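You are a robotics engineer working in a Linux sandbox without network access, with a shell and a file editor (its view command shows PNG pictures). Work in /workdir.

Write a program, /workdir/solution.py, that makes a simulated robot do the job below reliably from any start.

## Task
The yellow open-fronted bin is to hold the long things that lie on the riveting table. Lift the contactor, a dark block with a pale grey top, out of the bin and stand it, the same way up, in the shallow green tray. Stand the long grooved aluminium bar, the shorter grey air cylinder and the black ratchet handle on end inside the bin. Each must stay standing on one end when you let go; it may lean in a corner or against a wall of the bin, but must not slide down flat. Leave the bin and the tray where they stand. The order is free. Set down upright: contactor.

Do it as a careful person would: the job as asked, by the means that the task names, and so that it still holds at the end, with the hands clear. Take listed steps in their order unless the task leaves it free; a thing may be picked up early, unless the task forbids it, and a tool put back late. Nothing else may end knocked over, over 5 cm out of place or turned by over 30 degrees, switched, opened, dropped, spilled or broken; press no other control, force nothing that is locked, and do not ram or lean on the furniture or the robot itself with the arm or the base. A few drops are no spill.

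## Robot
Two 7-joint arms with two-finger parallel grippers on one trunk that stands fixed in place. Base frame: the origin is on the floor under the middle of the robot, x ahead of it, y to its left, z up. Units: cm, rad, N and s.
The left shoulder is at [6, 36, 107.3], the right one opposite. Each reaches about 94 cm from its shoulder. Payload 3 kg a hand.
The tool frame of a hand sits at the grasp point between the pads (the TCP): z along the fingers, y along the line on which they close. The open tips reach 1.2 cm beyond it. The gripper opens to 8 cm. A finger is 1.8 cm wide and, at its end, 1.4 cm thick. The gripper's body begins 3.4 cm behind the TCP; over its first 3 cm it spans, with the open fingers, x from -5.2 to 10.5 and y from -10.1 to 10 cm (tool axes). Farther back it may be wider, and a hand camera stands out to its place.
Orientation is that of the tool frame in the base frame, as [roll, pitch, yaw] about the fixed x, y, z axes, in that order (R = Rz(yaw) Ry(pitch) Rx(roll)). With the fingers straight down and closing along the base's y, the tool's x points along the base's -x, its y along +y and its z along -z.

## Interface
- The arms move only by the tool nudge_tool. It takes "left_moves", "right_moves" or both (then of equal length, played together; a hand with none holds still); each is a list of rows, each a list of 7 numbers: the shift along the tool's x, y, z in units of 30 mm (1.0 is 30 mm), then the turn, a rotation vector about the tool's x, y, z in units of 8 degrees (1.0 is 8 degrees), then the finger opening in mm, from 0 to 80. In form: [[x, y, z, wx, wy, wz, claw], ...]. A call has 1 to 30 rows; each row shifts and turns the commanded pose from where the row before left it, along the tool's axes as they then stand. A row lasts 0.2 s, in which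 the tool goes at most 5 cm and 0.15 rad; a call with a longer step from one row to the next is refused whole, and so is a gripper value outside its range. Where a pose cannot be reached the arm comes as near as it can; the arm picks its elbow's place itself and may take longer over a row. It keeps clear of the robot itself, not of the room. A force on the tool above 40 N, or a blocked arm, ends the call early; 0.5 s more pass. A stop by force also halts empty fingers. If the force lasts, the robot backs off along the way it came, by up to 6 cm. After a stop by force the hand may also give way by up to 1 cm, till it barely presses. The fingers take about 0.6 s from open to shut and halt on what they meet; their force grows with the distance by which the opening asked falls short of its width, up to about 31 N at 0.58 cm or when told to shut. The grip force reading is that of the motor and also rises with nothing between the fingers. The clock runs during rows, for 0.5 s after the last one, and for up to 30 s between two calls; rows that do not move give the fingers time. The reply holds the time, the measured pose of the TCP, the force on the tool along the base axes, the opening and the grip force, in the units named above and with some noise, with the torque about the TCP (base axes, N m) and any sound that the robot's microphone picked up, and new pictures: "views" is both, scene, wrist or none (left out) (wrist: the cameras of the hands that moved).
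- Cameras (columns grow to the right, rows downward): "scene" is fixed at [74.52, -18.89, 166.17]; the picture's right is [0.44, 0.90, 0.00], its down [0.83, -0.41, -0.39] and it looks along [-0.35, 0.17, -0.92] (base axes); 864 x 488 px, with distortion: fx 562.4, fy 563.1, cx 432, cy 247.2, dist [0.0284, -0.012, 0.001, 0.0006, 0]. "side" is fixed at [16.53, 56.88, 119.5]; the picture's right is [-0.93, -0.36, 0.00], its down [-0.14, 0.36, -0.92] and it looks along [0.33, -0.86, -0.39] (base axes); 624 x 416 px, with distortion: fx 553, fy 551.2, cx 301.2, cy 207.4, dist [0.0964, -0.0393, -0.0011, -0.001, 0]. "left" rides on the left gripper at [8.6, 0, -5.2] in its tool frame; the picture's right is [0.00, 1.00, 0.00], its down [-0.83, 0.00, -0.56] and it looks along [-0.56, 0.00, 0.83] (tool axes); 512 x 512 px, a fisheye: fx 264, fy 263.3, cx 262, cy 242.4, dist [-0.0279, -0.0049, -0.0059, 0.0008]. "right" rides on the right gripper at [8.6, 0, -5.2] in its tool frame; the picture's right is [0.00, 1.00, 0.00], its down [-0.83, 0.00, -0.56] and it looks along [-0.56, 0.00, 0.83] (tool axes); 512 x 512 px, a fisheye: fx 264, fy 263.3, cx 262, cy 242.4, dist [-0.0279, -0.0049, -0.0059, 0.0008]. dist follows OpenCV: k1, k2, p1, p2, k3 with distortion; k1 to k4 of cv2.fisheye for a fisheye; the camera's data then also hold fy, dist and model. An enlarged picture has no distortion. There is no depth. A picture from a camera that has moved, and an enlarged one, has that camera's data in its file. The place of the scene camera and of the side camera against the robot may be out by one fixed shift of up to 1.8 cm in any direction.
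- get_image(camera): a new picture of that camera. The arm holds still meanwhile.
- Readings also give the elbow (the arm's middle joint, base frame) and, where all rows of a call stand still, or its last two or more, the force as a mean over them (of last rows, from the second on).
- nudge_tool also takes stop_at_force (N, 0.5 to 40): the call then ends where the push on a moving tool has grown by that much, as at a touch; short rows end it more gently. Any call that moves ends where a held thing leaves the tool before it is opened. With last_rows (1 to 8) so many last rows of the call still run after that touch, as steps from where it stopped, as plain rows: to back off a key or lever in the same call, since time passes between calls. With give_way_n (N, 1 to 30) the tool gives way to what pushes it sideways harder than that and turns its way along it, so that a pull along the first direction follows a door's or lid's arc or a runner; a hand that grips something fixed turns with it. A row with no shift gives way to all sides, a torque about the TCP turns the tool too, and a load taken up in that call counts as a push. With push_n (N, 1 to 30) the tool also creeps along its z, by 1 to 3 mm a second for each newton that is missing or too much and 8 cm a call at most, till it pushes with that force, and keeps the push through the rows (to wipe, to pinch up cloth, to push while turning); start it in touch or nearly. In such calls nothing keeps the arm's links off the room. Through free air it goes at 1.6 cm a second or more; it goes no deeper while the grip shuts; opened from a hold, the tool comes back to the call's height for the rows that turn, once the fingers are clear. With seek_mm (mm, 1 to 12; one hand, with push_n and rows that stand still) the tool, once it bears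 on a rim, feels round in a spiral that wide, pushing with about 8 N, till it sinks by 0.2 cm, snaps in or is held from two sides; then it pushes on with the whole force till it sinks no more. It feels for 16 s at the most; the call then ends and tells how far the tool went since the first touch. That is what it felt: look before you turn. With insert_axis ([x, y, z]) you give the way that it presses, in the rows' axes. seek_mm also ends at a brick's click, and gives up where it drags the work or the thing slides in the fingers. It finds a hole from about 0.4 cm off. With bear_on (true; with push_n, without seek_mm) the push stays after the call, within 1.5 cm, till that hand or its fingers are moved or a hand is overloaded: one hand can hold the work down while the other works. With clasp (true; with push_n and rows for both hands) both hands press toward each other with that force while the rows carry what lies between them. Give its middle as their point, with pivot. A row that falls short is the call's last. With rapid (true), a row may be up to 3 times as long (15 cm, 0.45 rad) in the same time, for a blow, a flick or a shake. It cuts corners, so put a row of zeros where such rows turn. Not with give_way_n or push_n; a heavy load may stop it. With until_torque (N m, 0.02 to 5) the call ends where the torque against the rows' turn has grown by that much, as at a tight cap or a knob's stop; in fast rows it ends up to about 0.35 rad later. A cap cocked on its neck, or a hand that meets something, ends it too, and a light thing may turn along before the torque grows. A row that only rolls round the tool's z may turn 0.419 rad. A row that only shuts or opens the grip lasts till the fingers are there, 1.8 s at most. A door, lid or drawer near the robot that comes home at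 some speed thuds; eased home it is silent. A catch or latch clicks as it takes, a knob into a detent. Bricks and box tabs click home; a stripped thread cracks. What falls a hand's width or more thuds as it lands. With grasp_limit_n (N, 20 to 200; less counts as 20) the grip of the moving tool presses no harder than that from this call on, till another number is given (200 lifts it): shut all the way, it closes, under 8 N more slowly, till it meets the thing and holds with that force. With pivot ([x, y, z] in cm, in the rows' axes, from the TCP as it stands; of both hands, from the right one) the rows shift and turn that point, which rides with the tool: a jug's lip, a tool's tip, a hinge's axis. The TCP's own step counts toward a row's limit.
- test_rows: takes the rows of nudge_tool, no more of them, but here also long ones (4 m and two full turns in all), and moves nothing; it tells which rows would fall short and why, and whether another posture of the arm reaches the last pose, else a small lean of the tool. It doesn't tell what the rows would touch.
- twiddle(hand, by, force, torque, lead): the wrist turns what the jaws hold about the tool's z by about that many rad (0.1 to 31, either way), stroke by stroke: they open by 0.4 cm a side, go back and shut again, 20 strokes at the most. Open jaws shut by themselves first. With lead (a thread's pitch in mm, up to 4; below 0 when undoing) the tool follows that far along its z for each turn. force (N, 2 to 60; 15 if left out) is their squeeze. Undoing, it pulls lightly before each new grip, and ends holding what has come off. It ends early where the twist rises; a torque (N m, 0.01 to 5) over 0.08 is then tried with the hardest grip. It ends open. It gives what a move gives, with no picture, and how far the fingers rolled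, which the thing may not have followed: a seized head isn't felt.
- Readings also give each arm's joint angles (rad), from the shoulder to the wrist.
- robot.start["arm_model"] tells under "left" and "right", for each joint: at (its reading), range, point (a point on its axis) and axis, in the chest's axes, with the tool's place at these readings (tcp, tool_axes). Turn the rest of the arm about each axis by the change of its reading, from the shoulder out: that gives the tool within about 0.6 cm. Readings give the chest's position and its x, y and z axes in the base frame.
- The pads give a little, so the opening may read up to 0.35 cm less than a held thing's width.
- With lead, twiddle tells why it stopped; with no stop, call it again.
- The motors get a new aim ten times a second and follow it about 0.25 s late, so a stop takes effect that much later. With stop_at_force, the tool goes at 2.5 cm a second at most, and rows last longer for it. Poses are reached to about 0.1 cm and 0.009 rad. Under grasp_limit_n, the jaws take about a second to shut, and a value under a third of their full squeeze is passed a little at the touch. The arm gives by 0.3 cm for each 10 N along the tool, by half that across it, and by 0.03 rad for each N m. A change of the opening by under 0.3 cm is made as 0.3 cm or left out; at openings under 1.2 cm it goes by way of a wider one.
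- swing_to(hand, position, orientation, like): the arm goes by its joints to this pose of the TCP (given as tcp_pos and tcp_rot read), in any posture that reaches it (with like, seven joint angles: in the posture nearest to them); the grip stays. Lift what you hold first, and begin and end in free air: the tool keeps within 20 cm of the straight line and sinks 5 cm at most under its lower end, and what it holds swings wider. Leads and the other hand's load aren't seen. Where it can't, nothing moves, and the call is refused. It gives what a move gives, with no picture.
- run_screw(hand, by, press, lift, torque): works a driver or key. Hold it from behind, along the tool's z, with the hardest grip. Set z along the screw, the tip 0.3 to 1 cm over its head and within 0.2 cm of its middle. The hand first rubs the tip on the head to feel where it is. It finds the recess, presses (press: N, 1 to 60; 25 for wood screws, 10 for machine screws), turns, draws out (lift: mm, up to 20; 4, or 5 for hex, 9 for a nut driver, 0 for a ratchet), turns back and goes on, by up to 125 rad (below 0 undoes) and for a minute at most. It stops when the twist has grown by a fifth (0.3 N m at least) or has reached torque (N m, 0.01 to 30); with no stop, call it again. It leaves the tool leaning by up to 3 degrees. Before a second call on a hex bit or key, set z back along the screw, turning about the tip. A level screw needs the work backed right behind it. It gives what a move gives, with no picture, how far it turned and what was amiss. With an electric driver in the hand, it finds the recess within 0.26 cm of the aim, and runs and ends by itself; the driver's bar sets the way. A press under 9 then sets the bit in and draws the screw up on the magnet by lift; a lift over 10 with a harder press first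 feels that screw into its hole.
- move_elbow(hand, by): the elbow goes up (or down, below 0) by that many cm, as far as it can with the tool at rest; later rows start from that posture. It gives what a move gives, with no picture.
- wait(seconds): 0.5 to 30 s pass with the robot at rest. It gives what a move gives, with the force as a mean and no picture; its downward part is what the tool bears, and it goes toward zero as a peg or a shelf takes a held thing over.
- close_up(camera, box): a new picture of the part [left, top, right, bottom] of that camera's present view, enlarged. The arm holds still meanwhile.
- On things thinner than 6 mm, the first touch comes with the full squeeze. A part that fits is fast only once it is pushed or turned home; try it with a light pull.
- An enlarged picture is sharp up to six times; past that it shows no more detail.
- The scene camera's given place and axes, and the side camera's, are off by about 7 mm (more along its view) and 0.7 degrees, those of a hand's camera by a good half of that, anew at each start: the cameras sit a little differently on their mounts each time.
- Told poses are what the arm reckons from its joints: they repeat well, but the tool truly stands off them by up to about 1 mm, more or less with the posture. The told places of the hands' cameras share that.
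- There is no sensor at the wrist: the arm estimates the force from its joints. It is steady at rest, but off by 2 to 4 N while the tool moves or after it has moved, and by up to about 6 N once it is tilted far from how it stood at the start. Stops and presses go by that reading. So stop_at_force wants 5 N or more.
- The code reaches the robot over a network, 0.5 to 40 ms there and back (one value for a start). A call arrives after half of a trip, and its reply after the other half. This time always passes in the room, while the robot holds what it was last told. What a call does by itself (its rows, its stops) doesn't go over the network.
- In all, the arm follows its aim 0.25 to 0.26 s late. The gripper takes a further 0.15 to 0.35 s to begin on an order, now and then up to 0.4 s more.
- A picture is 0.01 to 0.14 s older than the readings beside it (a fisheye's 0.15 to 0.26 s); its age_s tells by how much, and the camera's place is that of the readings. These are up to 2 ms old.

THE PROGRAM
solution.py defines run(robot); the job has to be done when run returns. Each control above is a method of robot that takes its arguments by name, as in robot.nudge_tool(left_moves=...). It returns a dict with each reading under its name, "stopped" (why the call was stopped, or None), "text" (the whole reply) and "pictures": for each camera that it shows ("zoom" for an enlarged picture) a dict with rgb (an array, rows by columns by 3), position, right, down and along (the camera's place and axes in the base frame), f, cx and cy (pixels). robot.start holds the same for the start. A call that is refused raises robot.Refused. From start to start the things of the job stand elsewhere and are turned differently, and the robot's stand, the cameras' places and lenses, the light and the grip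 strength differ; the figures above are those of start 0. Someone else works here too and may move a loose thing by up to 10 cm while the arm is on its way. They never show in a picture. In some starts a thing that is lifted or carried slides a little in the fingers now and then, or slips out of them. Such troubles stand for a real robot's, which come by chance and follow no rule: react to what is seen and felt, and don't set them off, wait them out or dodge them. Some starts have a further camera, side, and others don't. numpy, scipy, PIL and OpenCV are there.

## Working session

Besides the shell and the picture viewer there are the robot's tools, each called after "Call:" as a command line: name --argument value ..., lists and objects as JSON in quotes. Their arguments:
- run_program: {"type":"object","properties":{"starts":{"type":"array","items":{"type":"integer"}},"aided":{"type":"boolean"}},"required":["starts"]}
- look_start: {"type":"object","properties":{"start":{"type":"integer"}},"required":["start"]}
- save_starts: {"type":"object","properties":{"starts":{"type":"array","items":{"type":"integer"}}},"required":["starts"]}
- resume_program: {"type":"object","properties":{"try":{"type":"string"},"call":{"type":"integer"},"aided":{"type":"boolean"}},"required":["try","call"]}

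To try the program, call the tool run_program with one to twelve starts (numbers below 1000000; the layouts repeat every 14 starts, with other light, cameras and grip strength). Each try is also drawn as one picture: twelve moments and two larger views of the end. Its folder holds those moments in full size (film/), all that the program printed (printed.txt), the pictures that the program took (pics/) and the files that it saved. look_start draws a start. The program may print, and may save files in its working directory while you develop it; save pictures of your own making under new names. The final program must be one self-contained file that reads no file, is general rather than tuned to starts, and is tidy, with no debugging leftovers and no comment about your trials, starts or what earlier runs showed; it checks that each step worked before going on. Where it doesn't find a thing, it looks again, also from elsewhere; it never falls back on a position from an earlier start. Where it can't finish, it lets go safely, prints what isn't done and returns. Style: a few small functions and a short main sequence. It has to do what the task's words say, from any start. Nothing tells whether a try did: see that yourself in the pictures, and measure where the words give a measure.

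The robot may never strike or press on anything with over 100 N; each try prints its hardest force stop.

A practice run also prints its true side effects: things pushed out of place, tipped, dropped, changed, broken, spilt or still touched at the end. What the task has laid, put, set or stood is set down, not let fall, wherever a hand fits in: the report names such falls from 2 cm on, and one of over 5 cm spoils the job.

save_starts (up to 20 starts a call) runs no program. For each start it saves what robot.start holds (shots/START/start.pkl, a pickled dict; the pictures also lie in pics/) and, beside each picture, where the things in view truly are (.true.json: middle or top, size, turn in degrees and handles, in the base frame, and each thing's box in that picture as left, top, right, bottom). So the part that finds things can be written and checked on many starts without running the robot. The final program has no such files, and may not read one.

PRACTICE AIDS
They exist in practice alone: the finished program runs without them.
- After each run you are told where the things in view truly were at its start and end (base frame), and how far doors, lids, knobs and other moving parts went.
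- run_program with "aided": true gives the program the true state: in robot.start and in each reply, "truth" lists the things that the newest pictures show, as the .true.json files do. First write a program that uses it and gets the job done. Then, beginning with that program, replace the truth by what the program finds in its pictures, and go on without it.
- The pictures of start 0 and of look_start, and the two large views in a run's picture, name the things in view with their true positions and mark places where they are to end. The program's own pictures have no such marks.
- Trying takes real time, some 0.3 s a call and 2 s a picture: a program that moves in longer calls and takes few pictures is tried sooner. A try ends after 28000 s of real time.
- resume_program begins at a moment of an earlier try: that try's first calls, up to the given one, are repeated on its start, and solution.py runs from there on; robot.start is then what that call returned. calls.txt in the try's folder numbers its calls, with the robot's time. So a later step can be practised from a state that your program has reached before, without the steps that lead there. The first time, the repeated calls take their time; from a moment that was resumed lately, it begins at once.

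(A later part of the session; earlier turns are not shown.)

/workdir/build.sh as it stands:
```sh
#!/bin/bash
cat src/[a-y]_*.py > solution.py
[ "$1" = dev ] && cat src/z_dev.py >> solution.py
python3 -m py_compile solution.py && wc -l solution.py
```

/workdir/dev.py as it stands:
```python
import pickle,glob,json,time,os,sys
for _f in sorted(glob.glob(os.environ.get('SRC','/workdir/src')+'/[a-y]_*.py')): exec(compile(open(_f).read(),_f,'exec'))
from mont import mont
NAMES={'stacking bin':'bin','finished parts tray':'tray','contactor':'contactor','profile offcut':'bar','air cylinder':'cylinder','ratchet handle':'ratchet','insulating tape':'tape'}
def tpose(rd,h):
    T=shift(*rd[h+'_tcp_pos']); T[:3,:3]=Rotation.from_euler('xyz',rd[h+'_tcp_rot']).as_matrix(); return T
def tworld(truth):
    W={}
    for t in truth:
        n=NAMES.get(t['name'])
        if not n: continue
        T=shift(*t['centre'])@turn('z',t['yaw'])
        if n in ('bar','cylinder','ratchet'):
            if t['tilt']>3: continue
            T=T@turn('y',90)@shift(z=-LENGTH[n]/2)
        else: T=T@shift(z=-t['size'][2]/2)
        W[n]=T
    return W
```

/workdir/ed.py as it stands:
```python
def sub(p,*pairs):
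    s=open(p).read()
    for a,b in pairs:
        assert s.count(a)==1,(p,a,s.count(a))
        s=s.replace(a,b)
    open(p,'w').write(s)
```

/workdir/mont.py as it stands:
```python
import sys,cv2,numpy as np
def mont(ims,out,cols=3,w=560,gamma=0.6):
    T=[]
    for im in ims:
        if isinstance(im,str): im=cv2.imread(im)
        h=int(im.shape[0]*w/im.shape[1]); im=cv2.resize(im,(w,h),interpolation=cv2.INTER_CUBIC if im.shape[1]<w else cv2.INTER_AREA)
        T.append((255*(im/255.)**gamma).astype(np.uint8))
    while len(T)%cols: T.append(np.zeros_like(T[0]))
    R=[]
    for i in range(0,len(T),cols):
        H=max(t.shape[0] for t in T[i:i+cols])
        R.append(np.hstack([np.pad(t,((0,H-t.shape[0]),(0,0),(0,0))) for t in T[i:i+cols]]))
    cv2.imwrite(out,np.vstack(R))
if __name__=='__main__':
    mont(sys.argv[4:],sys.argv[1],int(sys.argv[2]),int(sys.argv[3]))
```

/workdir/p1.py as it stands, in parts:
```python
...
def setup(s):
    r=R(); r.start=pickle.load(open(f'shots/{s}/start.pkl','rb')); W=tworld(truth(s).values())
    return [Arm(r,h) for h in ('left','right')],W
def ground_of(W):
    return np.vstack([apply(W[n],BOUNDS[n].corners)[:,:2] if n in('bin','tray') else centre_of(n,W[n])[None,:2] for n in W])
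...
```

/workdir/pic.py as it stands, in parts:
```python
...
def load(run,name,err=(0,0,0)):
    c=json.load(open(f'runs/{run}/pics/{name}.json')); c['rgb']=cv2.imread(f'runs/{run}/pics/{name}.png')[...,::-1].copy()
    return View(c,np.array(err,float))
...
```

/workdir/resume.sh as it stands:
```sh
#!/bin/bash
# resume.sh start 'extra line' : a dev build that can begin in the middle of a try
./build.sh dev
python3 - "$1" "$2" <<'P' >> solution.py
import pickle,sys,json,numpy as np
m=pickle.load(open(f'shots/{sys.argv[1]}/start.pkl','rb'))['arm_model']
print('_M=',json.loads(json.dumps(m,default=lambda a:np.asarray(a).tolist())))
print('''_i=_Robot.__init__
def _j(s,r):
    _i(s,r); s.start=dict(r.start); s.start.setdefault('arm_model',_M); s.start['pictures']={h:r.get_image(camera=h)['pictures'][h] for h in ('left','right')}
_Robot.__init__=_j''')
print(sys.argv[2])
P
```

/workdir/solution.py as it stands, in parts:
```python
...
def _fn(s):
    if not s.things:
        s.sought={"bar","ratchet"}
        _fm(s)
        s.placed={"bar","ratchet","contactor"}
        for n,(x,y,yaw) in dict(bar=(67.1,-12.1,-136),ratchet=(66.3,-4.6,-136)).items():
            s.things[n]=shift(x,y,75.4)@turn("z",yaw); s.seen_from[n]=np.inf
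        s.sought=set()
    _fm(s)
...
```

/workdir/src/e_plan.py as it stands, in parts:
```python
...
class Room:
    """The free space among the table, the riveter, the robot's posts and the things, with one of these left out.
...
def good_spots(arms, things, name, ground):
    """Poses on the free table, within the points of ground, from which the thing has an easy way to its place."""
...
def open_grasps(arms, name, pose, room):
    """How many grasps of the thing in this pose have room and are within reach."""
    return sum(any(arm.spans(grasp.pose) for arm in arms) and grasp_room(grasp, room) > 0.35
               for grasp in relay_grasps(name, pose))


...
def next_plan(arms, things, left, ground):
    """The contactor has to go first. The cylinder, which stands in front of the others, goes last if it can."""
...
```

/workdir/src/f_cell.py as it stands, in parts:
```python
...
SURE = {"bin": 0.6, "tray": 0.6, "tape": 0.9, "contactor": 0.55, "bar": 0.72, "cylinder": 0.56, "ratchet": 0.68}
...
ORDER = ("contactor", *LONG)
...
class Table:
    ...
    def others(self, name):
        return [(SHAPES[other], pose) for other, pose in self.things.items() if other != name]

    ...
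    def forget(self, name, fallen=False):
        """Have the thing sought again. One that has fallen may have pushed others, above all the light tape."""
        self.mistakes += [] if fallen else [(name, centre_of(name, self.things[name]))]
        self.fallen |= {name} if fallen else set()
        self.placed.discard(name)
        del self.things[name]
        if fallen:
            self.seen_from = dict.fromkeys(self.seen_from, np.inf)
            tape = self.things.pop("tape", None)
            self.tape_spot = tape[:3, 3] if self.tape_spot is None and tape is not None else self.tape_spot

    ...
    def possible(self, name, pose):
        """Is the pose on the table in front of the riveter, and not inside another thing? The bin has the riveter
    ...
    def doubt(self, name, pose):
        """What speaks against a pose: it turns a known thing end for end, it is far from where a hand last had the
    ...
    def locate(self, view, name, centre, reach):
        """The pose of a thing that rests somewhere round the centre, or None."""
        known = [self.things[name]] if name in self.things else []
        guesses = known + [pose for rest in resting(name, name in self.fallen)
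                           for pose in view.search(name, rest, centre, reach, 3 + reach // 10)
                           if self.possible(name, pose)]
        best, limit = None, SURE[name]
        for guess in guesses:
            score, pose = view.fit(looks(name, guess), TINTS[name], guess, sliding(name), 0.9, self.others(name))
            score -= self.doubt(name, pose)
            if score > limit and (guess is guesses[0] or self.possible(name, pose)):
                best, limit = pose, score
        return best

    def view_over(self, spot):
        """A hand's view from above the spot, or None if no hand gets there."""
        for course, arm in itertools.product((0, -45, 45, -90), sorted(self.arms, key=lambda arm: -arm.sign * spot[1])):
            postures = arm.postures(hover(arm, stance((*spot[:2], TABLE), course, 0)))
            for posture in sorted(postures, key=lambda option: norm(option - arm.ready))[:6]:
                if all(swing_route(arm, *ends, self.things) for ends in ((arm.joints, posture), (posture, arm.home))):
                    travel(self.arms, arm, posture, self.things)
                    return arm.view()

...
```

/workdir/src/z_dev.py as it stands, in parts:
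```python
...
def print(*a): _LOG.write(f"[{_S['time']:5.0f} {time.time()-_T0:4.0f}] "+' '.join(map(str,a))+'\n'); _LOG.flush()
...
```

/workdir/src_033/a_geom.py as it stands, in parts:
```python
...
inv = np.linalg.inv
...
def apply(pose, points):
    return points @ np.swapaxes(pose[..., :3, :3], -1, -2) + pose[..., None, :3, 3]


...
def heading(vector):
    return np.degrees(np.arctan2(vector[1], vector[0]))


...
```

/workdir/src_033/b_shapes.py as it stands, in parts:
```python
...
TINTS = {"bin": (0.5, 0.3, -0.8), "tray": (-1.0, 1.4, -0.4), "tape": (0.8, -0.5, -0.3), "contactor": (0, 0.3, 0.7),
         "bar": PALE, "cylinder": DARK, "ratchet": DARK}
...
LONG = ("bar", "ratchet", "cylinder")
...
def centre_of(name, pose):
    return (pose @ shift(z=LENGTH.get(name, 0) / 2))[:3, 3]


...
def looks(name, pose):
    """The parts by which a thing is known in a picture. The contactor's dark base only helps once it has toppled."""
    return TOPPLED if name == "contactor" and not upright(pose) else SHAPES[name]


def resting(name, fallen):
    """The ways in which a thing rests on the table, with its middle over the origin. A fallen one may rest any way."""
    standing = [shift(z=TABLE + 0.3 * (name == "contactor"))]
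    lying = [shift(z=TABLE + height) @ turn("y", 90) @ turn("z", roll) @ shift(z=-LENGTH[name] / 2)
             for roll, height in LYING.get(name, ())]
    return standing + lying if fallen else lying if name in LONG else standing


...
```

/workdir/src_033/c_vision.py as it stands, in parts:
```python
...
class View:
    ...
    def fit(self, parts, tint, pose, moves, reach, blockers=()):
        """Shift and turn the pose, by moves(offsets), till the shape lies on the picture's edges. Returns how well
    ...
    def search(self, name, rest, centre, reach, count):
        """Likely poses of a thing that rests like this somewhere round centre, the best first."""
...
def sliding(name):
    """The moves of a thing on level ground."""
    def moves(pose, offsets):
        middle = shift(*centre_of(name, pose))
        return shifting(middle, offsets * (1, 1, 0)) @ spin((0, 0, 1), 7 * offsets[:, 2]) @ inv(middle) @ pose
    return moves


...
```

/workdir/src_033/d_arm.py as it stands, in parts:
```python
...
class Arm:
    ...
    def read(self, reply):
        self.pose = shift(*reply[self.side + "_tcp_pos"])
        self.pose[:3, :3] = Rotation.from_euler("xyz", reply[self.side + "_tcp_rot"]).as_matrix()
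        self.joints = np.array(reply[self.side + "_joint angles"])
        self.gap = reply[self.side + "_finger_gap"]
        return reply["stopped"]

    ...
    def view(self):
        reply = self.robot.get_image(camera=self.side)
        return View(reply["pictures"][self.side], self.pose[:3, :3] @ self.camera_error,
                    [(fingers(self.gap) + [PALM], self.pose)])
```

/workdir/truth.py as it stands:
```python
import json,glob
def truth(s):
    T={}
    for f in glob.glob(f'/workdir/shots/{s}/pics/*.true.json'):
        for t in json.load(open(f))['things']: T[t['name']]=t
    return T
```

View /workdir/runs/039_start151/film.png

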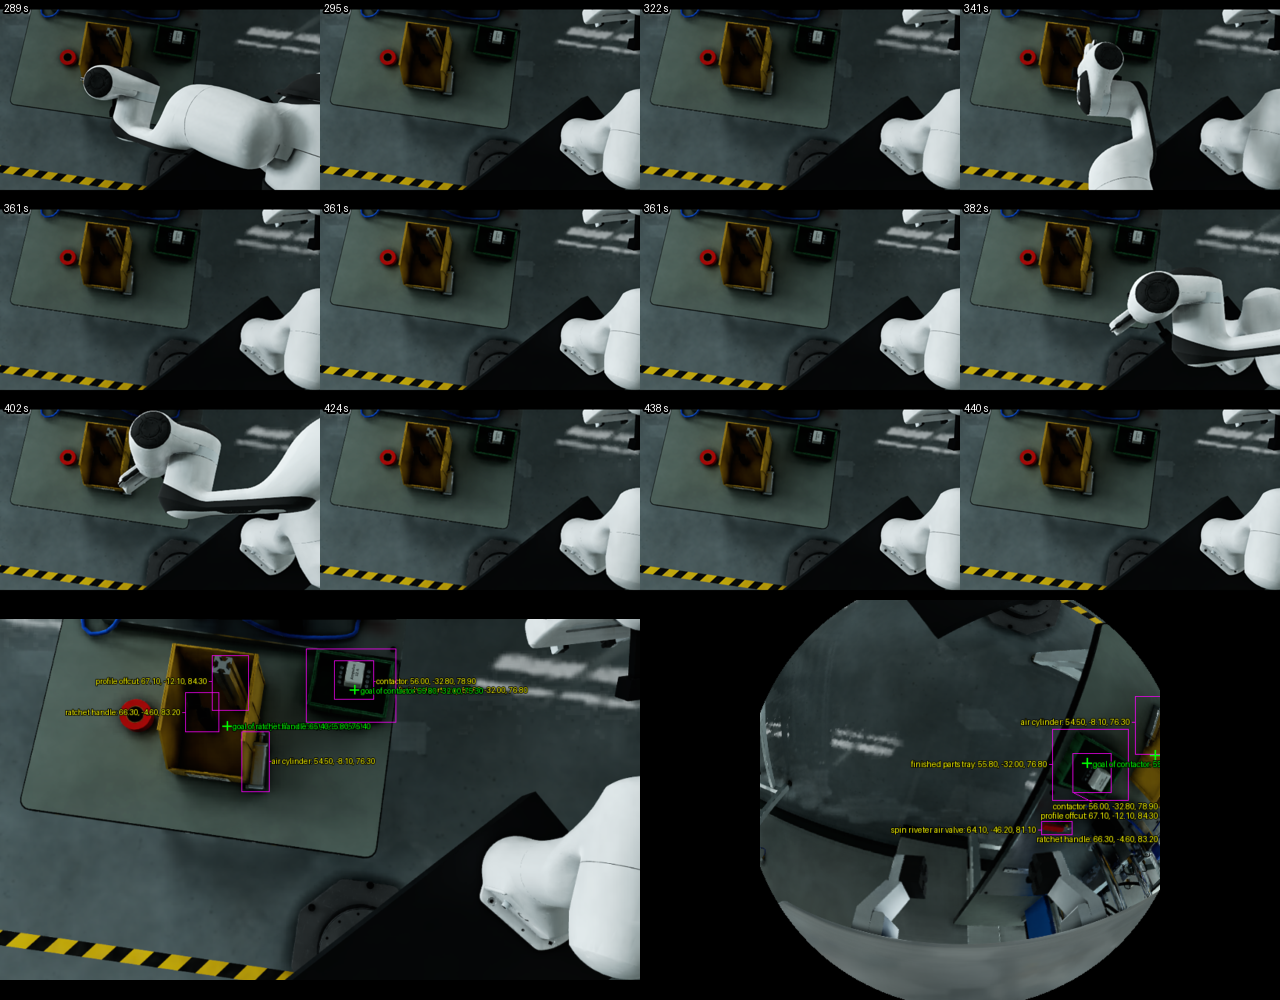

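```bash
cd /workdir && python3 - <<'P'
from ed import sub
sub('src/f_cell.py',
("""        self.mistakes += [] if fallen else [(name, centre_of(name, self.things[name]))]
""",
"""        if not fallen and self.seen_from[name] == np.inf:
            self.mistakes.append((name, centre_of(name, self.things[name])))
"""),
("""        \"\"\"The pose of a thing that rests somewhere round the centre, or None.\"\"\"
""",
"""        \"\"\"The pose of a thing that rests somewhere round the centre, or None. Less is asked of the place at which a
        loose thing has already been seen from nearby.\"\"\"
"""),
("""        best, limit = None, SURE[name]
        for guess in guesses:
""",
"""        best, limit = None, SURE[name] - 0.12 * any(name in ORDER and self.seen_from[name] < np.inf for _ in known)
        for guess in guesses:
"""),
("""                best, limit = pose, score
        return best
""",
"""                best, limit = pose, score
            limit = max(limit, SURE[name])
        return best
"""))
P
sed -n '/def locate/,/return best/p' src/f_cell.py
```

```text
    def locate(self, view, name, centre, reach):
        """The pose of a thing that rests somewhere round the centre, or None. Less is asked of the place at which a
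        loose thing has already been seen from nearby."""
        known = [self.things[name]] if name in self.things else []
        guesses = known + [pose for rest in resting(name, name in self.fallen)
                           for pose in view.search(name, rest, centre, reach, 3 + reach // 10)
                           if self.possible(name, pose)]
        best, limit = None, SURE[name] - 0.12 * any(name in ORDER and self.seen_from[name] < np.inf for _ in known)
        for guess in guesses:
            score, pose = view.fit(looks(name, guess), TINTS[name], guess, sliding(name), 0.9, self.others(name))
            score -= self.doubt(name, pose)
            if score > limit and (guess is guesses[0] or self.possible(name, pose)):
                best, limit = pose, score
            limit = max(limit, SURE[name])
        return best
```

```bash
cd /workdir && python3 - <<'P'
import re
p='src/f_cell.py'; s=open(p).read()
a=s.index('    def locate('); b=s.index('    def view_over(')
s=s[:a]+'''    def locate(self, view, name, centre, reach):
        """The pose of a thing that rests somewhere round the centre, or None. Less is asked of the place at which a
        loose thing has already been seen from nearby."""
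        def rated(guess):
            score, pose = view.fit(looks(name, guess), TINTS[name], guess, sliding(name), 0.9, self.others(name))
            return score - self.doubt(name, pose) - SURE[name], pose

        fits = [rated(guess) for rest in resting(name, name in self.fallen)
                for guess in view.search(name, rest, centre, reach, 3 + reach // 10) if self.possible(name, guess)]
        fits = [(score, pose) for score, pose in fits if score > 0 and self.possible(name, pose)]
        if name in self.things:
            score, pose = rated(self.things[name])
            if score > (-0.12 if name in ORDER and self.seen_from[name] < np.inf else 0):
                fits.insert(0, (score, pose))
        return max(fits, key=lambda fit: fit[0], default=(0, None))[1]

'''+s[b:]
open(p,'w').write(s)
P
./resume.sh 151 "$(cat /tmp/preset.txt)"
```

```text
1329 solution.py
```

Call:
resume_program --try "035_start151" --call 99 --aided true

```text
start 151: the program ran to its end; ended at 386 s after 25 calls; force stops 0; side effects: none; picture: runs/040_start151/film.png
truly, at the start (base frame, cm): contactor middle [63.6, -4.2, 79.0], turned -135.0 degrees; done tray top [55.8, -32.0, 75.3], turned 43.0 degrees; air cylinder middle [35.6, -24.2, 76.3], turned -45.0 degrees; profile offcut middle [46.5, -5.3, 76.5], turned 150.0 degrees; ratchet handle middle [36.9, -14.3, 76.1], turned 109.0 degrees; stacking bin middle [65.1, -5.6, 81.2], turned -135.0 degrees; insulating tape middle [77.1, 6.4, 75.9], turned -135.0 degrees; finished parts tray middle [55.8, -32.0, 76.8], turned 43.0 degrees; spin riveter air valve middle [64.1, -46.2, 81.1], turned to 0.0 degrees (shut 0.0, open 90.0); spin riveter peening head middle [89.8, -53.0,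 98.9], slid to 0.0 (shut 0.0, open 6.0)
truly, at the end (base frame, cm): contactor middle [56.0, -32.8, 78.9], turned -47.0 degrees; done tray top [55.8, -32.0, 75.3], turned 43.0 degrees; air cylinder middle [49.5, -3.6, 76.3], turned -41.0 degrees; bin top [65.4, -5.8, 75.4], turned -134.0 degrees; profile offcut middle [67.1, -12.1, 84.3], turned -67.0 degrees; ratchet handle middle [66.3, -4.6, 83.2], turned -67.0 degrees; spin riveter air valve middle [64.1, -46.2, 81.1], turned to 0.0 degrees (shut 0.0, open 90.0); finished parts tray middle [55.8, -32.0, 76.8], turned 43.0 degrees
truly, parts that move: spin riveter air valve turns from 0 (shut) to 90 (open) degrees: 0 at the start, 0 to 0 on the way, 0 at the end; spin riveter peening head slides from 0 (shut) to 60 (open) mm: 0 at the start, 0 to 0 on the way, 0 at the end
```

```bash
cd /workdir && cat runs/040_start151/log.txt | cut -c1-170
```

```text
[  290    6] cal left [-0.2  -0.24  0.37] 1.09
[  290    6] cal right [ 0.16 -0.74  0.16] 1.14
[  294   16]   p1 locate bin ok 0.97/0.56 d101 
[  294   18]   p1 locate tray ok 0.88/0.58 d101 err[0.2, -0.3] yaw0.3 tilt0
[  294   19]   p1 locate tape ok 1.04/0.00 d106 
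[  294   21]   p1 locate contactor ok 1.11/0.35 d98 err[0.3, -0.3, -0.0] yaw0.3 tilt0
[  294   23]   p1 locate bar NO 0.53/0.51 d100 err[-1.5, -2.8, -7.8] yaw32.2 tilt90 est0
[  294   30]   p1 locate cylinder ok 0.65/0.39 d96 err[0.4, -0.1, 0.1] yaw-0.6 tilt0
[  294   33]   p1 locate ratchet NO 0.65/0.60 d104 err[5.0, -20.4, -6.9] yaw-58.6 tilt90 est0
[  294   37] PLAN ('cylinder', 'left', 'RELAY-DRAG7', 0.8, [-1.4, -0.6, 2.1, 1.8, 0.2, 1.1, 1.5])
[  325  115]   p2 locate bin ok 0.71/0.00 d35 err[-0.0, -0.1] yaw-1.3 tilt0
[  325  118]   p2 locate cylinder ok 0.76/0.38 d29 err[-0.0, -0.3, 0.1] yaw-0.2 tilt0
[  332  137]   p3 locate cylinder ok 0.76/0.38 d18 err[0.1, -0.2, 0.1] yaw0.2 tilt0
[  351  195]   p4 locate tape ok 1.05/0.00 d106 
[  351  203]   p4 locate cylinder ok 0.73/0.50 d95 err[-0.4, 0.1, 0.1] yaw-1.7 tilt0
[  351  209] PLAN None
[  371  265]   p5 locate cylinder ok 0.73/0.36 d32 err[0.1, -0.2, 0.1] yaw-1.4 tilt0
[  371  271] PLAN None
[  385  306]   p6 stands ratchet True 0.51 err[-0.5, -0.0, 0.0] yaw67.0 tilt90 est90
[  385  306]   p6 stands bar True 0.9 err[-0.5, -0.0, 0.0] yaw67.0 tilt90 est90
[  385  306]   p6 stands contactor True 1.1 err[-0.3, -0.3, -0.0] yaw0.3 tilt0
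[  386  309] Not done: the cylinder is not seen standing in its place
[  386  309] END
```

```bash
cd /workdir && cat p1.py | head -30; cat p26.py p27.py | head -70
```

```text
from dev import *
from truth import truth
class R: pass
def setup(s):
    r=R(); r.start=pickle.load(open(f'shots/{s}/start.pkl','rb')); W=tworld(truth(s).values())
    return [Arm(r,h) for h in ('left','right')],W
def ground_of(W):
    return np.vstack([apply(W[n],BOUNDS[n].corners)[:,:2] if n in('bin','tray') else centre_of(n,W[n])[None,:2] for n in W])
def simulate(arms,W):
    out=[]; left=['contactor','bar','ratchet','cylinder']; ground=ground_of(W)
    for k in range(9):
        if not left: break
        t=time.time(); p=next_plan(arms,W,left,ground)
        if not p: out.append(f'NONE {left} {time.time()-t:.0f}s'); break
        n=p.name; room=Room(W,n); held=inv(p.grasp.pose)@p.grasp.foot
        low,st=p.arm.follow(p.posture[None],approach(p.arm,p.grasp.pose),room)
        w=best_way(p.arm,low,st,n,p.grasp.pose,held,clear_places(n,held,p.places(held),room),room); W[n]=w.place@held
        fin=p.final
        if fin: left.remove(n)
        out.append(f'{n[:4] if fin else "RELAY-"+n[:4]} {p.arm.side[0]} g{p.grasp.cost:.1f} w{w.cost:.1f} h{(w.carry@held)[:,2,3].max()-TABLE:.0f} n{len(w.carry)} {time.time()-t:.0f}s|')
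    return out
if __name__=='__main__':
  for s in map(int,sys.argv[1:]): print(s,*simulate(*setup(s)),flush=True)
from p1 import *
s=int(sys.argv[1]); arms,W0=setup(s); ground=ground_of(W0)
for name,x,y,yaw in (('cylinder',9.2,-6.2,93),('cylinder',12,-4,-80),('bar',9.4,-3,90)):
    things={k:v for k,v in W0.items() if k in('bin','tray','tape')}
    things[name]=pose=things['bin']@shift(x,y,-TABLE)@turn('z',yaw)@resting(name,False)[0]; room=Room(things,name)
    hull = ConvexHull(np.vstack([ground, apply(things["bin"], box(12, 15, 1).corners)[:, :2]]))
    print(name,x,y,open_grasps(arms,name,pose,room))
    for grasp in push_grasps(name,pose):
        d=(inv(things['bin'])@grasp.foot)[1,2]; c=(inv(things['bin'])@grasp.pose)[0,0]
        if d>0 or c<0: continue
        for length in (5,9):
            goal, path = shift(*length * grasp.foot[:3, 2]) @ pose, pushing(grasp.pose, grasp.foot, length)
            axis = apply(grasp.foot, np.linspace((0, 0, 0), (0, 0, LENGTH[name] + length), 60))
            P=hand_points(0); f=room(apply(grasp.pose,P)); w=P[f.argmin()].round(1)
            st=[]
            for arm in arms:
                po=arm.postures(hover(arm,grasp.pose)); st.append((arm.spans(grasp.pose),len(po),len(po) and arm.follow(po,np.concatenate([approach(arm,grasp.pose),path]),room)[1].min().round(1)))
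            print('  ',round(grasp.cost,1),length,np.round([grasp_room(grasp,room),room(apply(path[::2], hand_points(0))).min(), room(axis).min()],2),w,rests_within(hull,name,goal),open_grasps(arms,name,goal,room),st)
from p1 import *
for s in range(14):
    arms,W=setup(s); T=inv(W['bin'])@W['tray']; c=apply(T,BOUNDS['tray'].corners); print(s,'tray',T[:2,3].round(0),'xmin',c[:,0].min().round(1),'at y',c[c[:,0].argmin(),1].round(0),end=' ; ')
    print([(n[:3],apply(inv(W['bin']),centre_of(n,W[n]))[0,:2].round(0).tolist()) for n in LONG])
```

```bash
cd /workdir && cat > p28.py <<'P'
from p1 import *
rec=pickle.load(open('runs/040_start151/rec.pkl','rb')); arms,W0=setup(151)
W=rec[-1]['things']; B=inv(W['bin'])
for n,p in W.items(): print(n,apply(B,centre_of(n,p)).round(1),round(heading((B@p)[:3,2 if n in LONG else 0])))
print('first',[(n,apply(B,centre_of(n,p)).round(1)) for n,p in rec[0]['things'].items() if n=='cylinder'])
W1=dict(rec[0]['things'])
for tag,ground in (('resume',ground_of(W1)),('true',ground_of(W0))):
    print(tag,apply(B,np.c_[ground,np.full(len(ground),75)])[ConvexHull(ground).vertices,:2].round(0).tolist())
    room=Room(W,'cylinder'); print('open',open_grasps(arms,'cylinder',W['cylinder'],room))
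    t=time.time(); sp=list(good_spots(arms,W,'cylinder',ground)); print('spots',[(round(c,1),apply(B,centre_of('cylinder',p))[0,:2].round().tolist()) for c,p in sp],time.time()-t)
    t=time.time(); p=next_plan(arms,W,['cylinder'],ground); print(p and (type(p).__name__,p.arm.side,getattr(p,'final',None)),time.time()-t)
P
python3 p28.py
```

```text
bin [[0. 0. 0.]] 0
tray [[25.6 11.8  0. ]] -1
contactor [[26.  12.6  3.9]] 89
bar [[3.5 5.3 9.3]] 0
ratchet [[-1.2 -0.6  8.2]] 0
tape [[-17.   -0.8   0. ]] 149
cylinder [[  9.8 -13.2   1.4]] 93
first [('cylinder', array([[ 9.1, -5.8,  1.4]]))]
resume [[33.0, 6.0], [33.0, 18.0], [18.0, 18.0], [-9.0, 11.0], [-17.0, -0.0], [-8.0, -11.0], [8.0, -10.0]]
open 21
spots [] 5.137139081954956
None 7.254769563674927
true [[34.0, -8.0], [33.0, 17.0], [17.0, 18.0], [-8.0, 11.0], [-17.0, -1.0], [-8.0, -11.0], [13.0, -14.0], [26.0, -14.0]]
open 21
spots [(np.float64(0.1), [20.0, -9.0]), (np.float64(0.4), [20.0, -9.0]), (np.float64(0.5), [28.0, -9.0]), (np.float64(1.3), [16.0, -13.0]), (np.float64(1.3), [28.0, -9.0]), (np.float64(-0.4), [24.0, -13.0]), (np.float64(0.7), [24.0, -9.0]), (np.float64(0.3), [32.0, -9.0]), (np.float64(1.5), [24.0, -13.0]), (np.float64(0.8), [32.0, -9.0]), (np.float64(2.2), [24.0, -13.0]), (np.float64(2.3), [24.0, -5.0]), (np.float64(2.6), [16.0, -13.0]), (np.float64(2.3), [24.0, -13.0]), (np.float64(1.5), [32.0, -9.0]), (np.float64(3.5), [24.0, -13.0]), (np.float64(2.6), [24.0, -13.0]), (np.float64(2.7), [28.0, -5.0]), (np.float64(3.4), [20.0, -5.0]), (np.float64(2.8), [16.0, -13.0]), (np.float64(3.2), [32.0, -9.0]), (np.float64(2.8), [24.0, -5.0]), (np.float64(3.5), [24.0, -13.0]), (np.float64(4.1), [32.0, -9.0]), (np.float64(3.5), [20.0, -5.0]), (np.float64(4.5), [28.0, -5.0])] 92.1980938911438
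('Plan', 'left', False) 11.378530740737915
```

```bash
cd /workdir && sed -i 's/^        s.sought=set()/        s.sought=set(); s.ground=np.vstack([s.ground,[(35.6,-24.2),(46.5,-5.3),(36.9,-14.3)]])/' /tmp/preset.txt && ./resume.sh 151 "$(cat /tmp/preset.txt)"
```

```text
1329 solution.py
```

Call:
resume_program --try "035_start151" --call 99 --aided true

```text
start 151: the program ran to its end; ended at 492 s after 72 calls; force stops 0; side effects: none; picture: runs/041_start151/film.png
truly, at the start (base frame, cm): contactor middle [63.6, -4.2, 79.0], turned -135.0 degrees; done tray top [55.8, -32.0, 75.3], turned 43.0 degrees; air cylinder middle [35.6, -24.2, 76.3], turned -45.0 degrees; profile offcut middle [46.5, -5.3, 76.5], turned 150.0 degrees; ratchet handle middle [36.9, -14.3, 76.1], turned 109.0 degrees; stacking bin middle [65.1, -5.6, 81.2], turned -135.0 degrees; insulating tape middle [77.1, 6.4, 75.9], turned -135.0 degrees; finished parts tray middle [55.8, -32.0, 76.8], turned 43.0 degrees; spin riveter air valve middle [64.1, -46.2, 81.1], turned to 0.0 degrees (shut 0.0, open 90.0); spin riveter peening head middle [89.8, -53.0, 98.9], slid to 0.0 (shut 0.0, open 6.0)
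truly, at the end (base frame, cm): contactor middle [56.0, -32.8, 78.9], turned -47.0 degrees; done tray top [55.8, -32.0, 75.3], turned 43.0 degrees; air cylinder middle [61.1, -1.4, 81.4], turned -137.0 degrees; bin top [64.4, -6.0, 75.4], turned -130.0 degrees; profile offcut middle [66.6, -12.1, 84.3], turned 141.0 degrees; ratchet handle middle [65.2, -4.8, 83.2], turned 142.0 degrees; spin riveter air valve middle [64.1, -46.2, 81.1], turned to 0.0 degrees (shut 0.0, open 90.0); finished parts tray middle [55.8, -32.0, 76.8], turned 43.0 degrees
truly, parts that move: spin riveter air valve turns from 0 (shut) to 90 (open) degrees: 0 at the start, 0 to 0 on the way, 0 at the end; spin riveter peening head slides from 0 (shut) to 60 (open) mm: 0 at the start, 0 to 0 on the way, 0 at the end
```

```bash
cd /workdir && cat runs/041_start151/log.txt | cut -c1-150 | tail -n +10
```

```text
[  294   41] PLAN ('cylinder', 'left', 'RELAY-DRAG7', 0.8, [-1.4, -0.6, 2.1, 1.8, 0.2, 1.1, 1.5])
[  326  124]   p2 locate bin ok 0.71/0.00 d35 err[0.0, -0.2] yaw-1.4 tilt0
[  326  127]   p2 locate cylinder ok 0.77/0.41 d29 err[-0.0, -0.3, 0.1] yaw-0.2 tilt0
[  332  147]   p3 locate cylinder ok 0.88/0.45 d18 err[0.0, -0.2, 0.1] yaw-0.2 tilt0
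[  352  209]   p4 locate tape ok 1.05/0.00 d106 
[  352  216]   p4 locate cylinder ok 0.73/0.53 d95 err[-0.3, -0.0, 0.1] yaw-1.2 tilt0
[  352  226] PLAN ('cylinder', 'left', 'RELAY', 2.0, [0.4, 0.1, 0.3, 2.0, -0.1, 1.0, 0.1])
[  376  284]   p5 locate bin ok 0.79/0.00 d41 err[-0.3, 0.2] yaw-0.3 tilt0
[  376  290]   p5 locate cylinder ok 0.63/0.47 d32 err[-0.3, 0.1, 0.1] yaw-2.1 tilt0
[  386  318]   p6 locate cylinder ok 0.74/0.40 d18 err[-0.2, 0.1, 0.1] yaw-0.5 tilt0
[  393  337]   p7 locate cylinder ok 0.94/0.29 d14 err[-0.2, 0.1, 0.1] yaw-0.4 tilt0
[  400  360]   p8 locate cylinder ok 0.84/0.27 d11 err[-0.2, 0.1, -0.0] yaw-0.9 tilt0
[  400  360]   picked gap 2.7 q [0.6, 0.6, 0.2, 2.1, -0.3, 0.4, 0.2]
[  400  360]   way 12 top 10.7 at [ 16.6 -18. ]
[  406  386]   p9 held cylinder 0.80 a0.8 s0.2 | 0.83 a1.0 s0.2 |  gap2.7 z3.5 err[-0.4, 0.3, 0.0] yaw-0.3 tilt0
[  410  406]   p10 held cylinder 1.03 a-0.5 s0.3 | 1.05 a-0.6 s0.4 |  gap2.7 z4.8 err[-0.1, 0.5, 0.0] yaw-0.3 tilt0
[  418  437]   touch True -0.05
[  418  443]   p11 held cylinder 1.02 a-0.5 s0.3 | 1.03 a0.1 s0.3 |  gap2.7 z1.3 err[-0.2, 0.4, -0.0] yaw-0.3 tilt0
[  425  465]   p12 stands cylinder True 0.76 err[-0.2, 0.4, 0.1] yaw-0.4 tilt0
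[  425  466] PLAN ('cylinder', 'left', 'final', 0, [0.3, 1.0, 1.2, 1.2, -0.8, 2.2, 0.1])
[  430  482]   p13 locate cylinder ok 0.72/0.44 d35 err[-0.2, 0.3, 0.1] yaw-1.4 tilt0
[  435  502]   p14 locate cylinder ok 0.84/0.54 d20 err[-0.0, 0.0, 0.1] yaw-0.2 tilt0
[  443  529]   p15 locate cylinder ok 0.84/0.66 d14 err[-0.1, 0.1, 0.1] yaw-0.5 tilt0
[  452  559]   p16 locate cylinder ok 0.85/0.62 d10 err[-0.2, 0.2, 0.0] yaw-0.6 tilt0
[  452  559]   picked gap 2.7 q [0.4, 1.4, 1.0, 1.1, -1.0, 1.9, 0.1]
[  452  559]   way 30 top 7.3 at [-0.  -5.8]
[  463  602]   p17 held cylinder 0.64 a0.6 s0.3 | 0.64 a0.6 s0.3 |  gap2.7 z2.0 err[0.0, 0.1, -0.2] yaw-45.3 tilt89 est90
[  468  624]   p18 locate tray NO 0.13/0.10 d40 err[0.1, -1.9] yaw-12.9 tilt0
[  468  625]   p18 held cylinder 0.65 a-0.4 s0.2 | 0.65 a-0.4 s0.2 |  gap2.7 z4.8 err[-0.1, 0.0, -0.2] yaw-3.6 tilt89 est90
[  477  651]   touch True -0.11
[  477  656]   p19 locate tray NO 0.00/0.00 d35 err[-0.6, 2.6] yaw42.0 tilt0
[  477  656]   p19 held cylinder  gap2.7 z0.3 err[-0.0, 0.0, -0.2] yaw19.7 tilt89 est90
[  483  675]   p20 stands cylinder True 0.68 err[-0.2, -0.2, 0.0] yaw-58.9 tilt90 est90
[  483  675] PLAN None
[  488  687]   p21 stands bar True 0.92 err[0.0, -0.1, 0.0] yaw39.0 tilt90 est90
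[  488  687]   p21 stands ratchet False 0.26 err[0.6, 0.1, 0.0] yaw38.0 tilt90 est90
[  488  687]   p21 stands cylinder True 0.65 err[-0.2, -0.2, 0.0] yaw-58.9 tilt90 est90
[  488  687]   p21 stands contactor True 1.1 err[-0.2, -0.4, -0.0] yaw0.3 tilt0
[  491  693]   p22 stands ratchet True 0.3 err[0.6, 0.1, 0.0] yaw38.0 tilt90 est90
[  492  697] END
```

```bash
cd /workdir && cat > p29.py <<'P'
from dev import *
rec=pickle.load(open(f'runs/{sys.argv[1]}/rec.pkl','rb'))
for r in rec:
    t=r['truth']; B=r['things'].get('bin')
    print(r['pic'],r['side'][0],'gap',r['gap'],'hand',(inv(B)@r['pose'])[:3,3].round(1) if B is not None else '',{n:(np.round(t[n]['centre'],1).tolist()[:2],t[n]['yaw']) for n in ('bin','ratchet','cylinder') if n in t},'est',B[:2,3].round(1),round(heading(B[:3,0]),1))
P
python3 p29.py 041_start151
```

```text
2 l gap 0.0 hand [ 9.4 -9.3 27. ] {'bin': ([65.4, -5.8], -134.0), 'ratchet': ([66.3, -4.6], -76.0), 'cylinder': ([54.5, -8.1], -41.0)} est [65.9 -5.9] -134.0
3 l gap 0.0 hand [ 9.7 -9.  14.7] {'bin': ([65.4, -5.8], -134.0), 'ratchet': ([66.3, -4.6], -76.0), 'cylinder': ([54.5, -8.1], -41.0)} est [65.4 -6. ] -135.4
5 l gap 8.0 hand [ 11.7 -14.4  27. ] {'bin': ([65.3, -5.8], -134.0), 'ratchet': ([66.3, -4.6], -71.0), 'cylinder': ([49.4, -3.5], -41.0)} est [65.4 -6. ] -135.4
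6 l gap 8.0 hand [ 11.3 -14.2  11.9] {'bin': ([65.3, -5.8], -134.0), 'ratchet': ([66.3, -4.6], -71.0), 'cylinder': ([49.4, -3.5], -41.0)} est [65.  -5.6] -134.3
7 l gap 8.0 hand [ 11.1 -14.    5.9] {'bin': ([65.3, -5.8], -134.0), 'ratchet': ([66.3, -4.6], -71.0), 'cylinder': ([49.4, -3.5], -41.0)} est [65.  -5.6] -134.3
8 l gap 2.7 hand [ 11.3 -14.    1.9] {'bin': ([64.3, -6.2], -129.0), 'ratchet': ([65.2, -4.9], -108.0), 'cylinder': ([48.4, -5.0], -41.0)} est [65.  -5.6] -134.3
9 l gap 2.7 hand [ 11.2 -14.1   4. ] {'bin': ([64.3, -6.2], -129.0), 'ratchet': ([65.2, -4.9], -58.0), 'cylinder': ([48.4, -5.0], -41.0)} est [65.  -5.6] -134.3
10 l gap 2.7 hand [ 19.1 -13.9   5.3] {'bin': ([64.3, -6.2], -129.0), 'ratchet': ([65.2, -4.9], -58.0), 'cylinder': ([42.2, -11.3], -75.0)} est [65.  -5.6] -134.3
11 l gap 2.7 hand [ 19.1 -14.    1.8] {'bin': ([64.3, -6.2], -129.0), 'ratchet': ([65.2, -4.9], -58.0), 'cylinder': ([42.2, -11.2], -75.0)} est [65.  -5.6] -134.3
12 l gap 6.71 hand [ 19.  -14.   11.9] {'bin': ([64.3, -6.2], -129.0), 'ratchet': ([65.2, -4.9], -58.0), 'cylinder': ([42.2, -11.2], -75.0)} est [65.  -5.6] -134.3
13 l gap 6.99 hand [ 19.8 -14.1  27. ] {'bin': ([64.3, -6.2], -129.0), 'ratchet': ([65.2, -4.9], -58.0), 'cylinder': ([42.2, -11.2], -75.0)} est [65.  -5.6] -134.3
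14 l gap 6.99 hand [ 20.5 -11.8  11.9] {'bin': ([64.3, -6.2], -129.0), 'ratchet': ([65.2, -4.9], -58.0), 'cylinder': ([42.2, -11.2], -75.0)} est [65.  -5.6] -134.3
15 l gap 6.99 hand [ 20.6 -11.4   5.9] {'bin': ([64.3, -6.2], -129.0), 'ratchet': ([65.2, -4.9], -58.0), 'cylinder': ([42.2, -11.2], -75.0)} est [65.  -5.6] -134.3
16 l gap 2.7 hand [ 20.5 -11.6   2. ] {'bin': ([64.3, -6.2], -129.0), 'ratchet': ([65.2, -4.9], -58.0), 'cylinder': ([42.2, -11.3], -75.0)} est [65.  -5.6] -134.3
17 l gap 2.7 hand [  9.5 -16.5   9.2] {'bin': ([64.3, -6.2], -129.0), 'ratchet': ([65.2, -4.9], -58.0), 'cylinder': ([46.7, -1.4], -75.0)} est [65.  -5.6] -134.3
18 l gap 2.7 hand [ 0.  -6.3 12. ] {'bin': ([64.3, -6.2], -129.0), 'ratchet': ([65.2, -4.9], -58.0), 'cylinder': ([60.9, -1.6], -48.0)} est [65.  -5.6] -134.3
19 l gap 2.7 hand [ 0.  -6.2  7.5] {'bin': ([64.3, -6.2], -129.0), 'ratchet': ([65.2, -4.9], -70.0), 'cylinder': ([60.9, -1.7], -48.0)} est [65.  -5.6] -134.3
20 l gap 6.71 hand [ 0.  -9.2 16.1] {'bin': ([64.4, -6.0], -130.0), 'ratchet': ([65.2, -4.8], 142.0), 'cylinder': ([61.1, -1.4], -137.0)} est [65.  -5.6] -134.3
22 l gap 6.71 hand [  6.4 -28.8  27. ] {'bin': ([64.4, -6.0], -130.0), 'ratchet': ([65.2, -4.8], 142.0), 'cylinder': ([61.1, -1.4], -137.0)} est [65.  -5.6] -134.3
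```

```bash
cd /workdir && ls runs/041_start151/pics | grep png | tr '\n' ' '; cat mont.py | head -20
```

```text
124_left.png 125_right.png 128_scene.png 134_left.png 136_left.png 143_scene.png 147_left.png 149_left.png 151_left.png 155_left.png 158_left.png 161_left.png 165_left.png 169_left.png 173_left.png 175_left.png 177_left.png 181_left.png 184_left.png 187_left.png 192_left.png 195_left.png 199_scene.png 201_left.png import sys,cv2,numpy as np
def mont(ims,out,cols=3,w=560,gamma=0.6):
    T=[]
    for im in ims:
        if isinstance(im,str): im=cv2.imread(im)
        h=int(im.shape[0]*w/im.shape[1]); im=cv2.resize(im,(w,h),interpolation=cv2.INTER_CUBIC if im.shape[1]<w else cv2.INTER_AREA)
        T.append((255*(im/255.)**gamma).astype(np.uint8))
    while len(T)%cols: T.append(np.zeros_like(T[0]))
    R=[]
    for i in range(0,len(T),cols):
        H=max(t.shape[0] for t in T[i:i+cols])
        R.append(np.hstack([np.pad(t,((0,H-t.shape[0]),(0,0),(0,0))) for t in T[i:i+cols]]))
    cv2.imwrite(out,np.vstack(R))
if __name__=='__main__':
    mont(sys.argv[4:],sys.argv[1],int(sys.argv[2]),int(sys.argv[3]))
```

```bash
cd /workdir && python3 mont.py m.png 2 560 runs/041_start151/pics/151_left.png runs/041_start151/pics/155_left.png
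```

```text
(no output)
```

View /workdir/m.png

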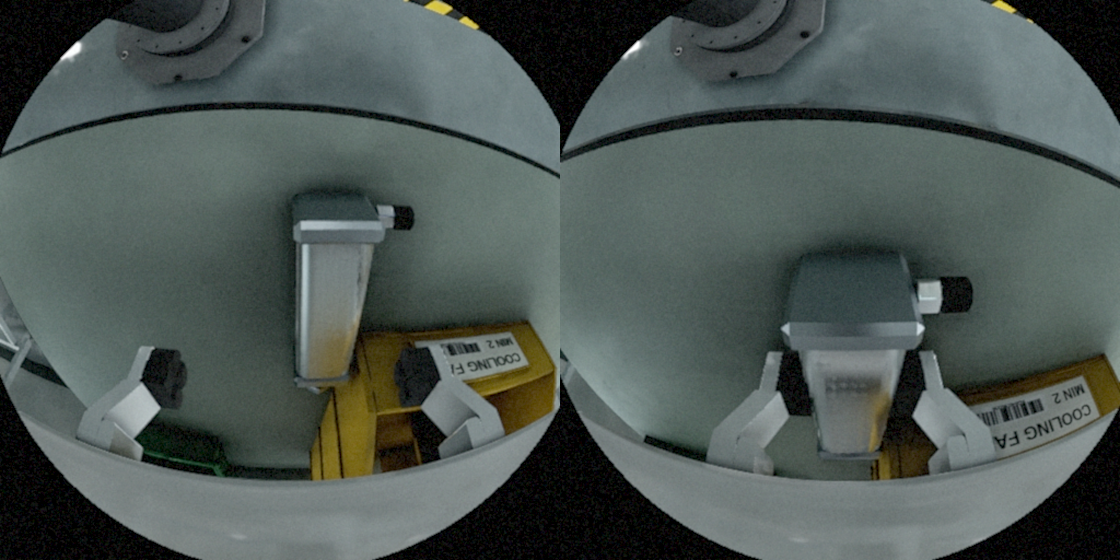

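```bash
cd /workdir && cat p20.py dev.py par.sh | head -50; awk 'length>120' src/[a-y]*.py; ./build.sh; time ./par.sh p20.py 0 1 2 3 4 5 6 7 8 9 10 11 12 13 147 156 2>&1 | cut -c1-220
```

```text
from pic import *
from truth import truth
# first scene picture of each run: best right and best wrong score of each thing
F=[]; f0=View.fit
def fit(s,*a,**k):
    r=f0(s,*a,**k); F.append(r); return r
View.fit=fit
for run in sys.argv[1:]:
    s=int(run.split('start')[1]); W=tworld(truth(s%14).values())
    name=sorted(f for f in glob.glob(f'runs/{run}/pics/*_scene.png') if '/000_' not in f)[0].split('/')[-1][:-4]
    v=load(run,name); t=Table(None,[]); o=[]
    for n in SHAPES:
        F.clear(); p=t.locate(v,n,(58,0),42)
        if p is not None: t.things[n]=p
        if n not in W: continue
        def good(q):
            a=abs(rotvec(inv(W[n])@q)[2]) if n not in LONG else np.degrees(np.arccos(np.clip(q[:3,2]@W[n][:3,2],-1,1)))
            if n in('tray','contactor','bar','cylinder','ratchet'): a=min(a,180-a)
            return norm((centre_of(n,q)-centre_of(n,W[n]))[:2])<4 and (a<12 or n=='tape')
        g=max([s for s,q in F if good(q)],default=0); b=max([s for s,q in F if not good(q)],default=0)
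        flag='' if p is not None and good(p) else ' MISS' if p is None else ' WRONG'
        o.append(f'{n[:3]} {g:.2f}/{b:.2f}{flag}')
    print(run[4:],' | '.join(o),flush=True)
import pickle,glob,json,time,os,sys
for _f in sorted(glob.glob(os.environ.get('SRC','/workdir/src')+'/[a-y]_*.py')): exec(compile(open(_f).read(),_f,'exec'))
from mont import mont
NAMES={'stacking bin':'bin','finished parts tray':'tray','contactor':'contactor','profile offcut':'bar','air cylinder':'cylinder','ratchet handle':'ratchet','insulating tape':'tape'}
def tpose(rd,h):
    T=shift(*rd[h+'_tcp_pos']); T[:3,:3]=Rotation.from_euler('xyz',rd[h+'_tcp_rot']).as_matrix(); return T
def tworld(truth):
    W={}
    for t in truth:
        n=NAMES.get(t['name'])
        if not n: continue
        T=shift(*t['centre'])@turn('z',t['yaw'])
        if n in ('bar','cylinder','ratchet'):
            if t['tilt']>3: continue
            T=T@turn('y',90)@shift(z=-LENGTH[n]/2)
        else: T=T@shift(z=-t['size'][2]/2)
        W[n]=T
    return W
#!/bin/bash
# par.sh script args... : split args over two processes
export OMP_NUM_THREADS=1 OPENBLAS_NUM_THREADS=1
f=$1; shift; a=("$@"); n=$(( (${#a[@]}+1)/2 ))
timeout 1500 python3 $f "${a[@]:0:n}" > o1.txt 2>&1 &
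timeout 1500 python3 $f "${a[@]:n}" > o2.txt 2>&1
wait; cat o1.txt o2.txt
1260 solution.py
Traceback (most recent call last):
  File "/workdir/p20.py", line 9, in <module>
    s=int(run.split('start')[1]); W=tworld(truth(s%14).values())
          ~~~~~~~~~~~~~~~~~~^^^
IndexError: list index out of range
Traceback (most recent call last):
  File "/workdir/p20.py", line 9, in <module>
    s=int(run.split('start')[1]); W=tworld(truth(s%14).values())
          ~~~~~~~~~~~~~~~~~~^^^
IndexError: list index out of range
real	0m0.849s
user	0m1.508s
sys	0m0.097s
```

```bash
cd /workdir && time ./par.sh p20.py $(cd runs; ls -d 035_start* 032_start146 032_start147) 2>&1 | cut -c1-220
```

```text
start146 bin 0.90/0.00 | tra 1.16/0.53 | tap 1.34/0.00 | con 1.11/0.52 | bar 1.51/0.34 | cyl 0.84/0.00 | rat 1.48/0.64
start147 bin 0.76/0.38 | tra 1.28/0.56 | tap 0.00/0.00 MISS | con 1.22/0.75 | bar 1.22/0.00 | cyl 0.89/0.56 | rat 1.31/0.00
start148 bin 0.93/0.53 | tra 1.00/0.00 | con 1.08/0.44 | bar 1.40/0.00 | cyl 0.69/0.00 | rat 1.34/0.66
start149 bin 1.05/0.65 | tra 1.08/0.56 | tap 1.31/0.00 | con 1.08/0.43 | bar 1.42/1.12 | cyl 0.74/0.48 | rat 1.43/0.62
start150 bin 0.96/0.48 | tra 1.15/0.59 | tap 1.28/0.00 | con 1.13/0.42 | bar 0.94/0.78 | cyl 0.82/0.33 | rat 1.34/0.00
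start151 bin 1.06/0.32 | tra 0.95/0.57 | con 1.04/0.48 | bar 1.44/0.83 | cyl 0.79/0.39 | rat 1.07/0.00
start152 bin 1.02/0.00 | tra 1.15/0.53 | tap 0.00/0.00 MISS | con 1.19/0.52 | bar 1.54/0.00 | cyl 0.87/0.52 | rat 1.38/0.00
start153 bin 1.13/0.47 | tra 1.00/0.60 | tap 0.00/0.00 MISS | con 1.20/0.50 | bar 1.66/0.42 | cyl 0.93/0.41 | rat 1.38/0.65
start154 bin 0.92/0.56 | tra 1.30/0.00 | tap 0.00/0.00 MISS | con 1.29/0.56 | bar 1.51/0.46 | cyl 0.92/0.00 | rat 1.32/0.58
start155 bin 1.00/0.00 | tra 1.02/0.00 | tap 0.00/0.00 MISS | con 1.20/0.45 | bar 1.14/0.00 | cyl 0.55/0.00 MISS | rat 1.31/0.00
start156 bin 0.91/0.42 | tra 1.27/0.53 | tap 1.26/0.00 | con 1.22/0.34 | bar 1.17/0.00 | cyl 0.96/0.55 | rat 1.30/0.65
start157 bin 1.10/0.45 | tra 1.08/0.00 | tap 1.17/0.00 | con 1.10/0.59 | bar 1.21/0.42 | cyl 0.89/0.41 | rat 1.26/0.41
start158 bin 0.79/0.40 | tra 1.02/0.27 | tap 1.00/0.00 | con 1.15/0.48 | bar 1.63/0.31 | cyl 0.98/0.31 | rat 1.29/0.00
start159 bin 1.04/0.00 | tra 1.20/0.56 | tap 0.78/0.00 MISS | con 1.26/0.45 | bar 1.64/0.31 | cyl 0.82/0.35 | rat 1.27/0.77
real	2m38.427s
user	5m11.472s
sys	0m0.615s
```

```bash
cd /workdir && ./build.sh && cp solution.py cand_042.py && cp -r src src_042 && grep -c "_wrap\|pickle" solution.py
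```

```text
1260 solution.py
0
```

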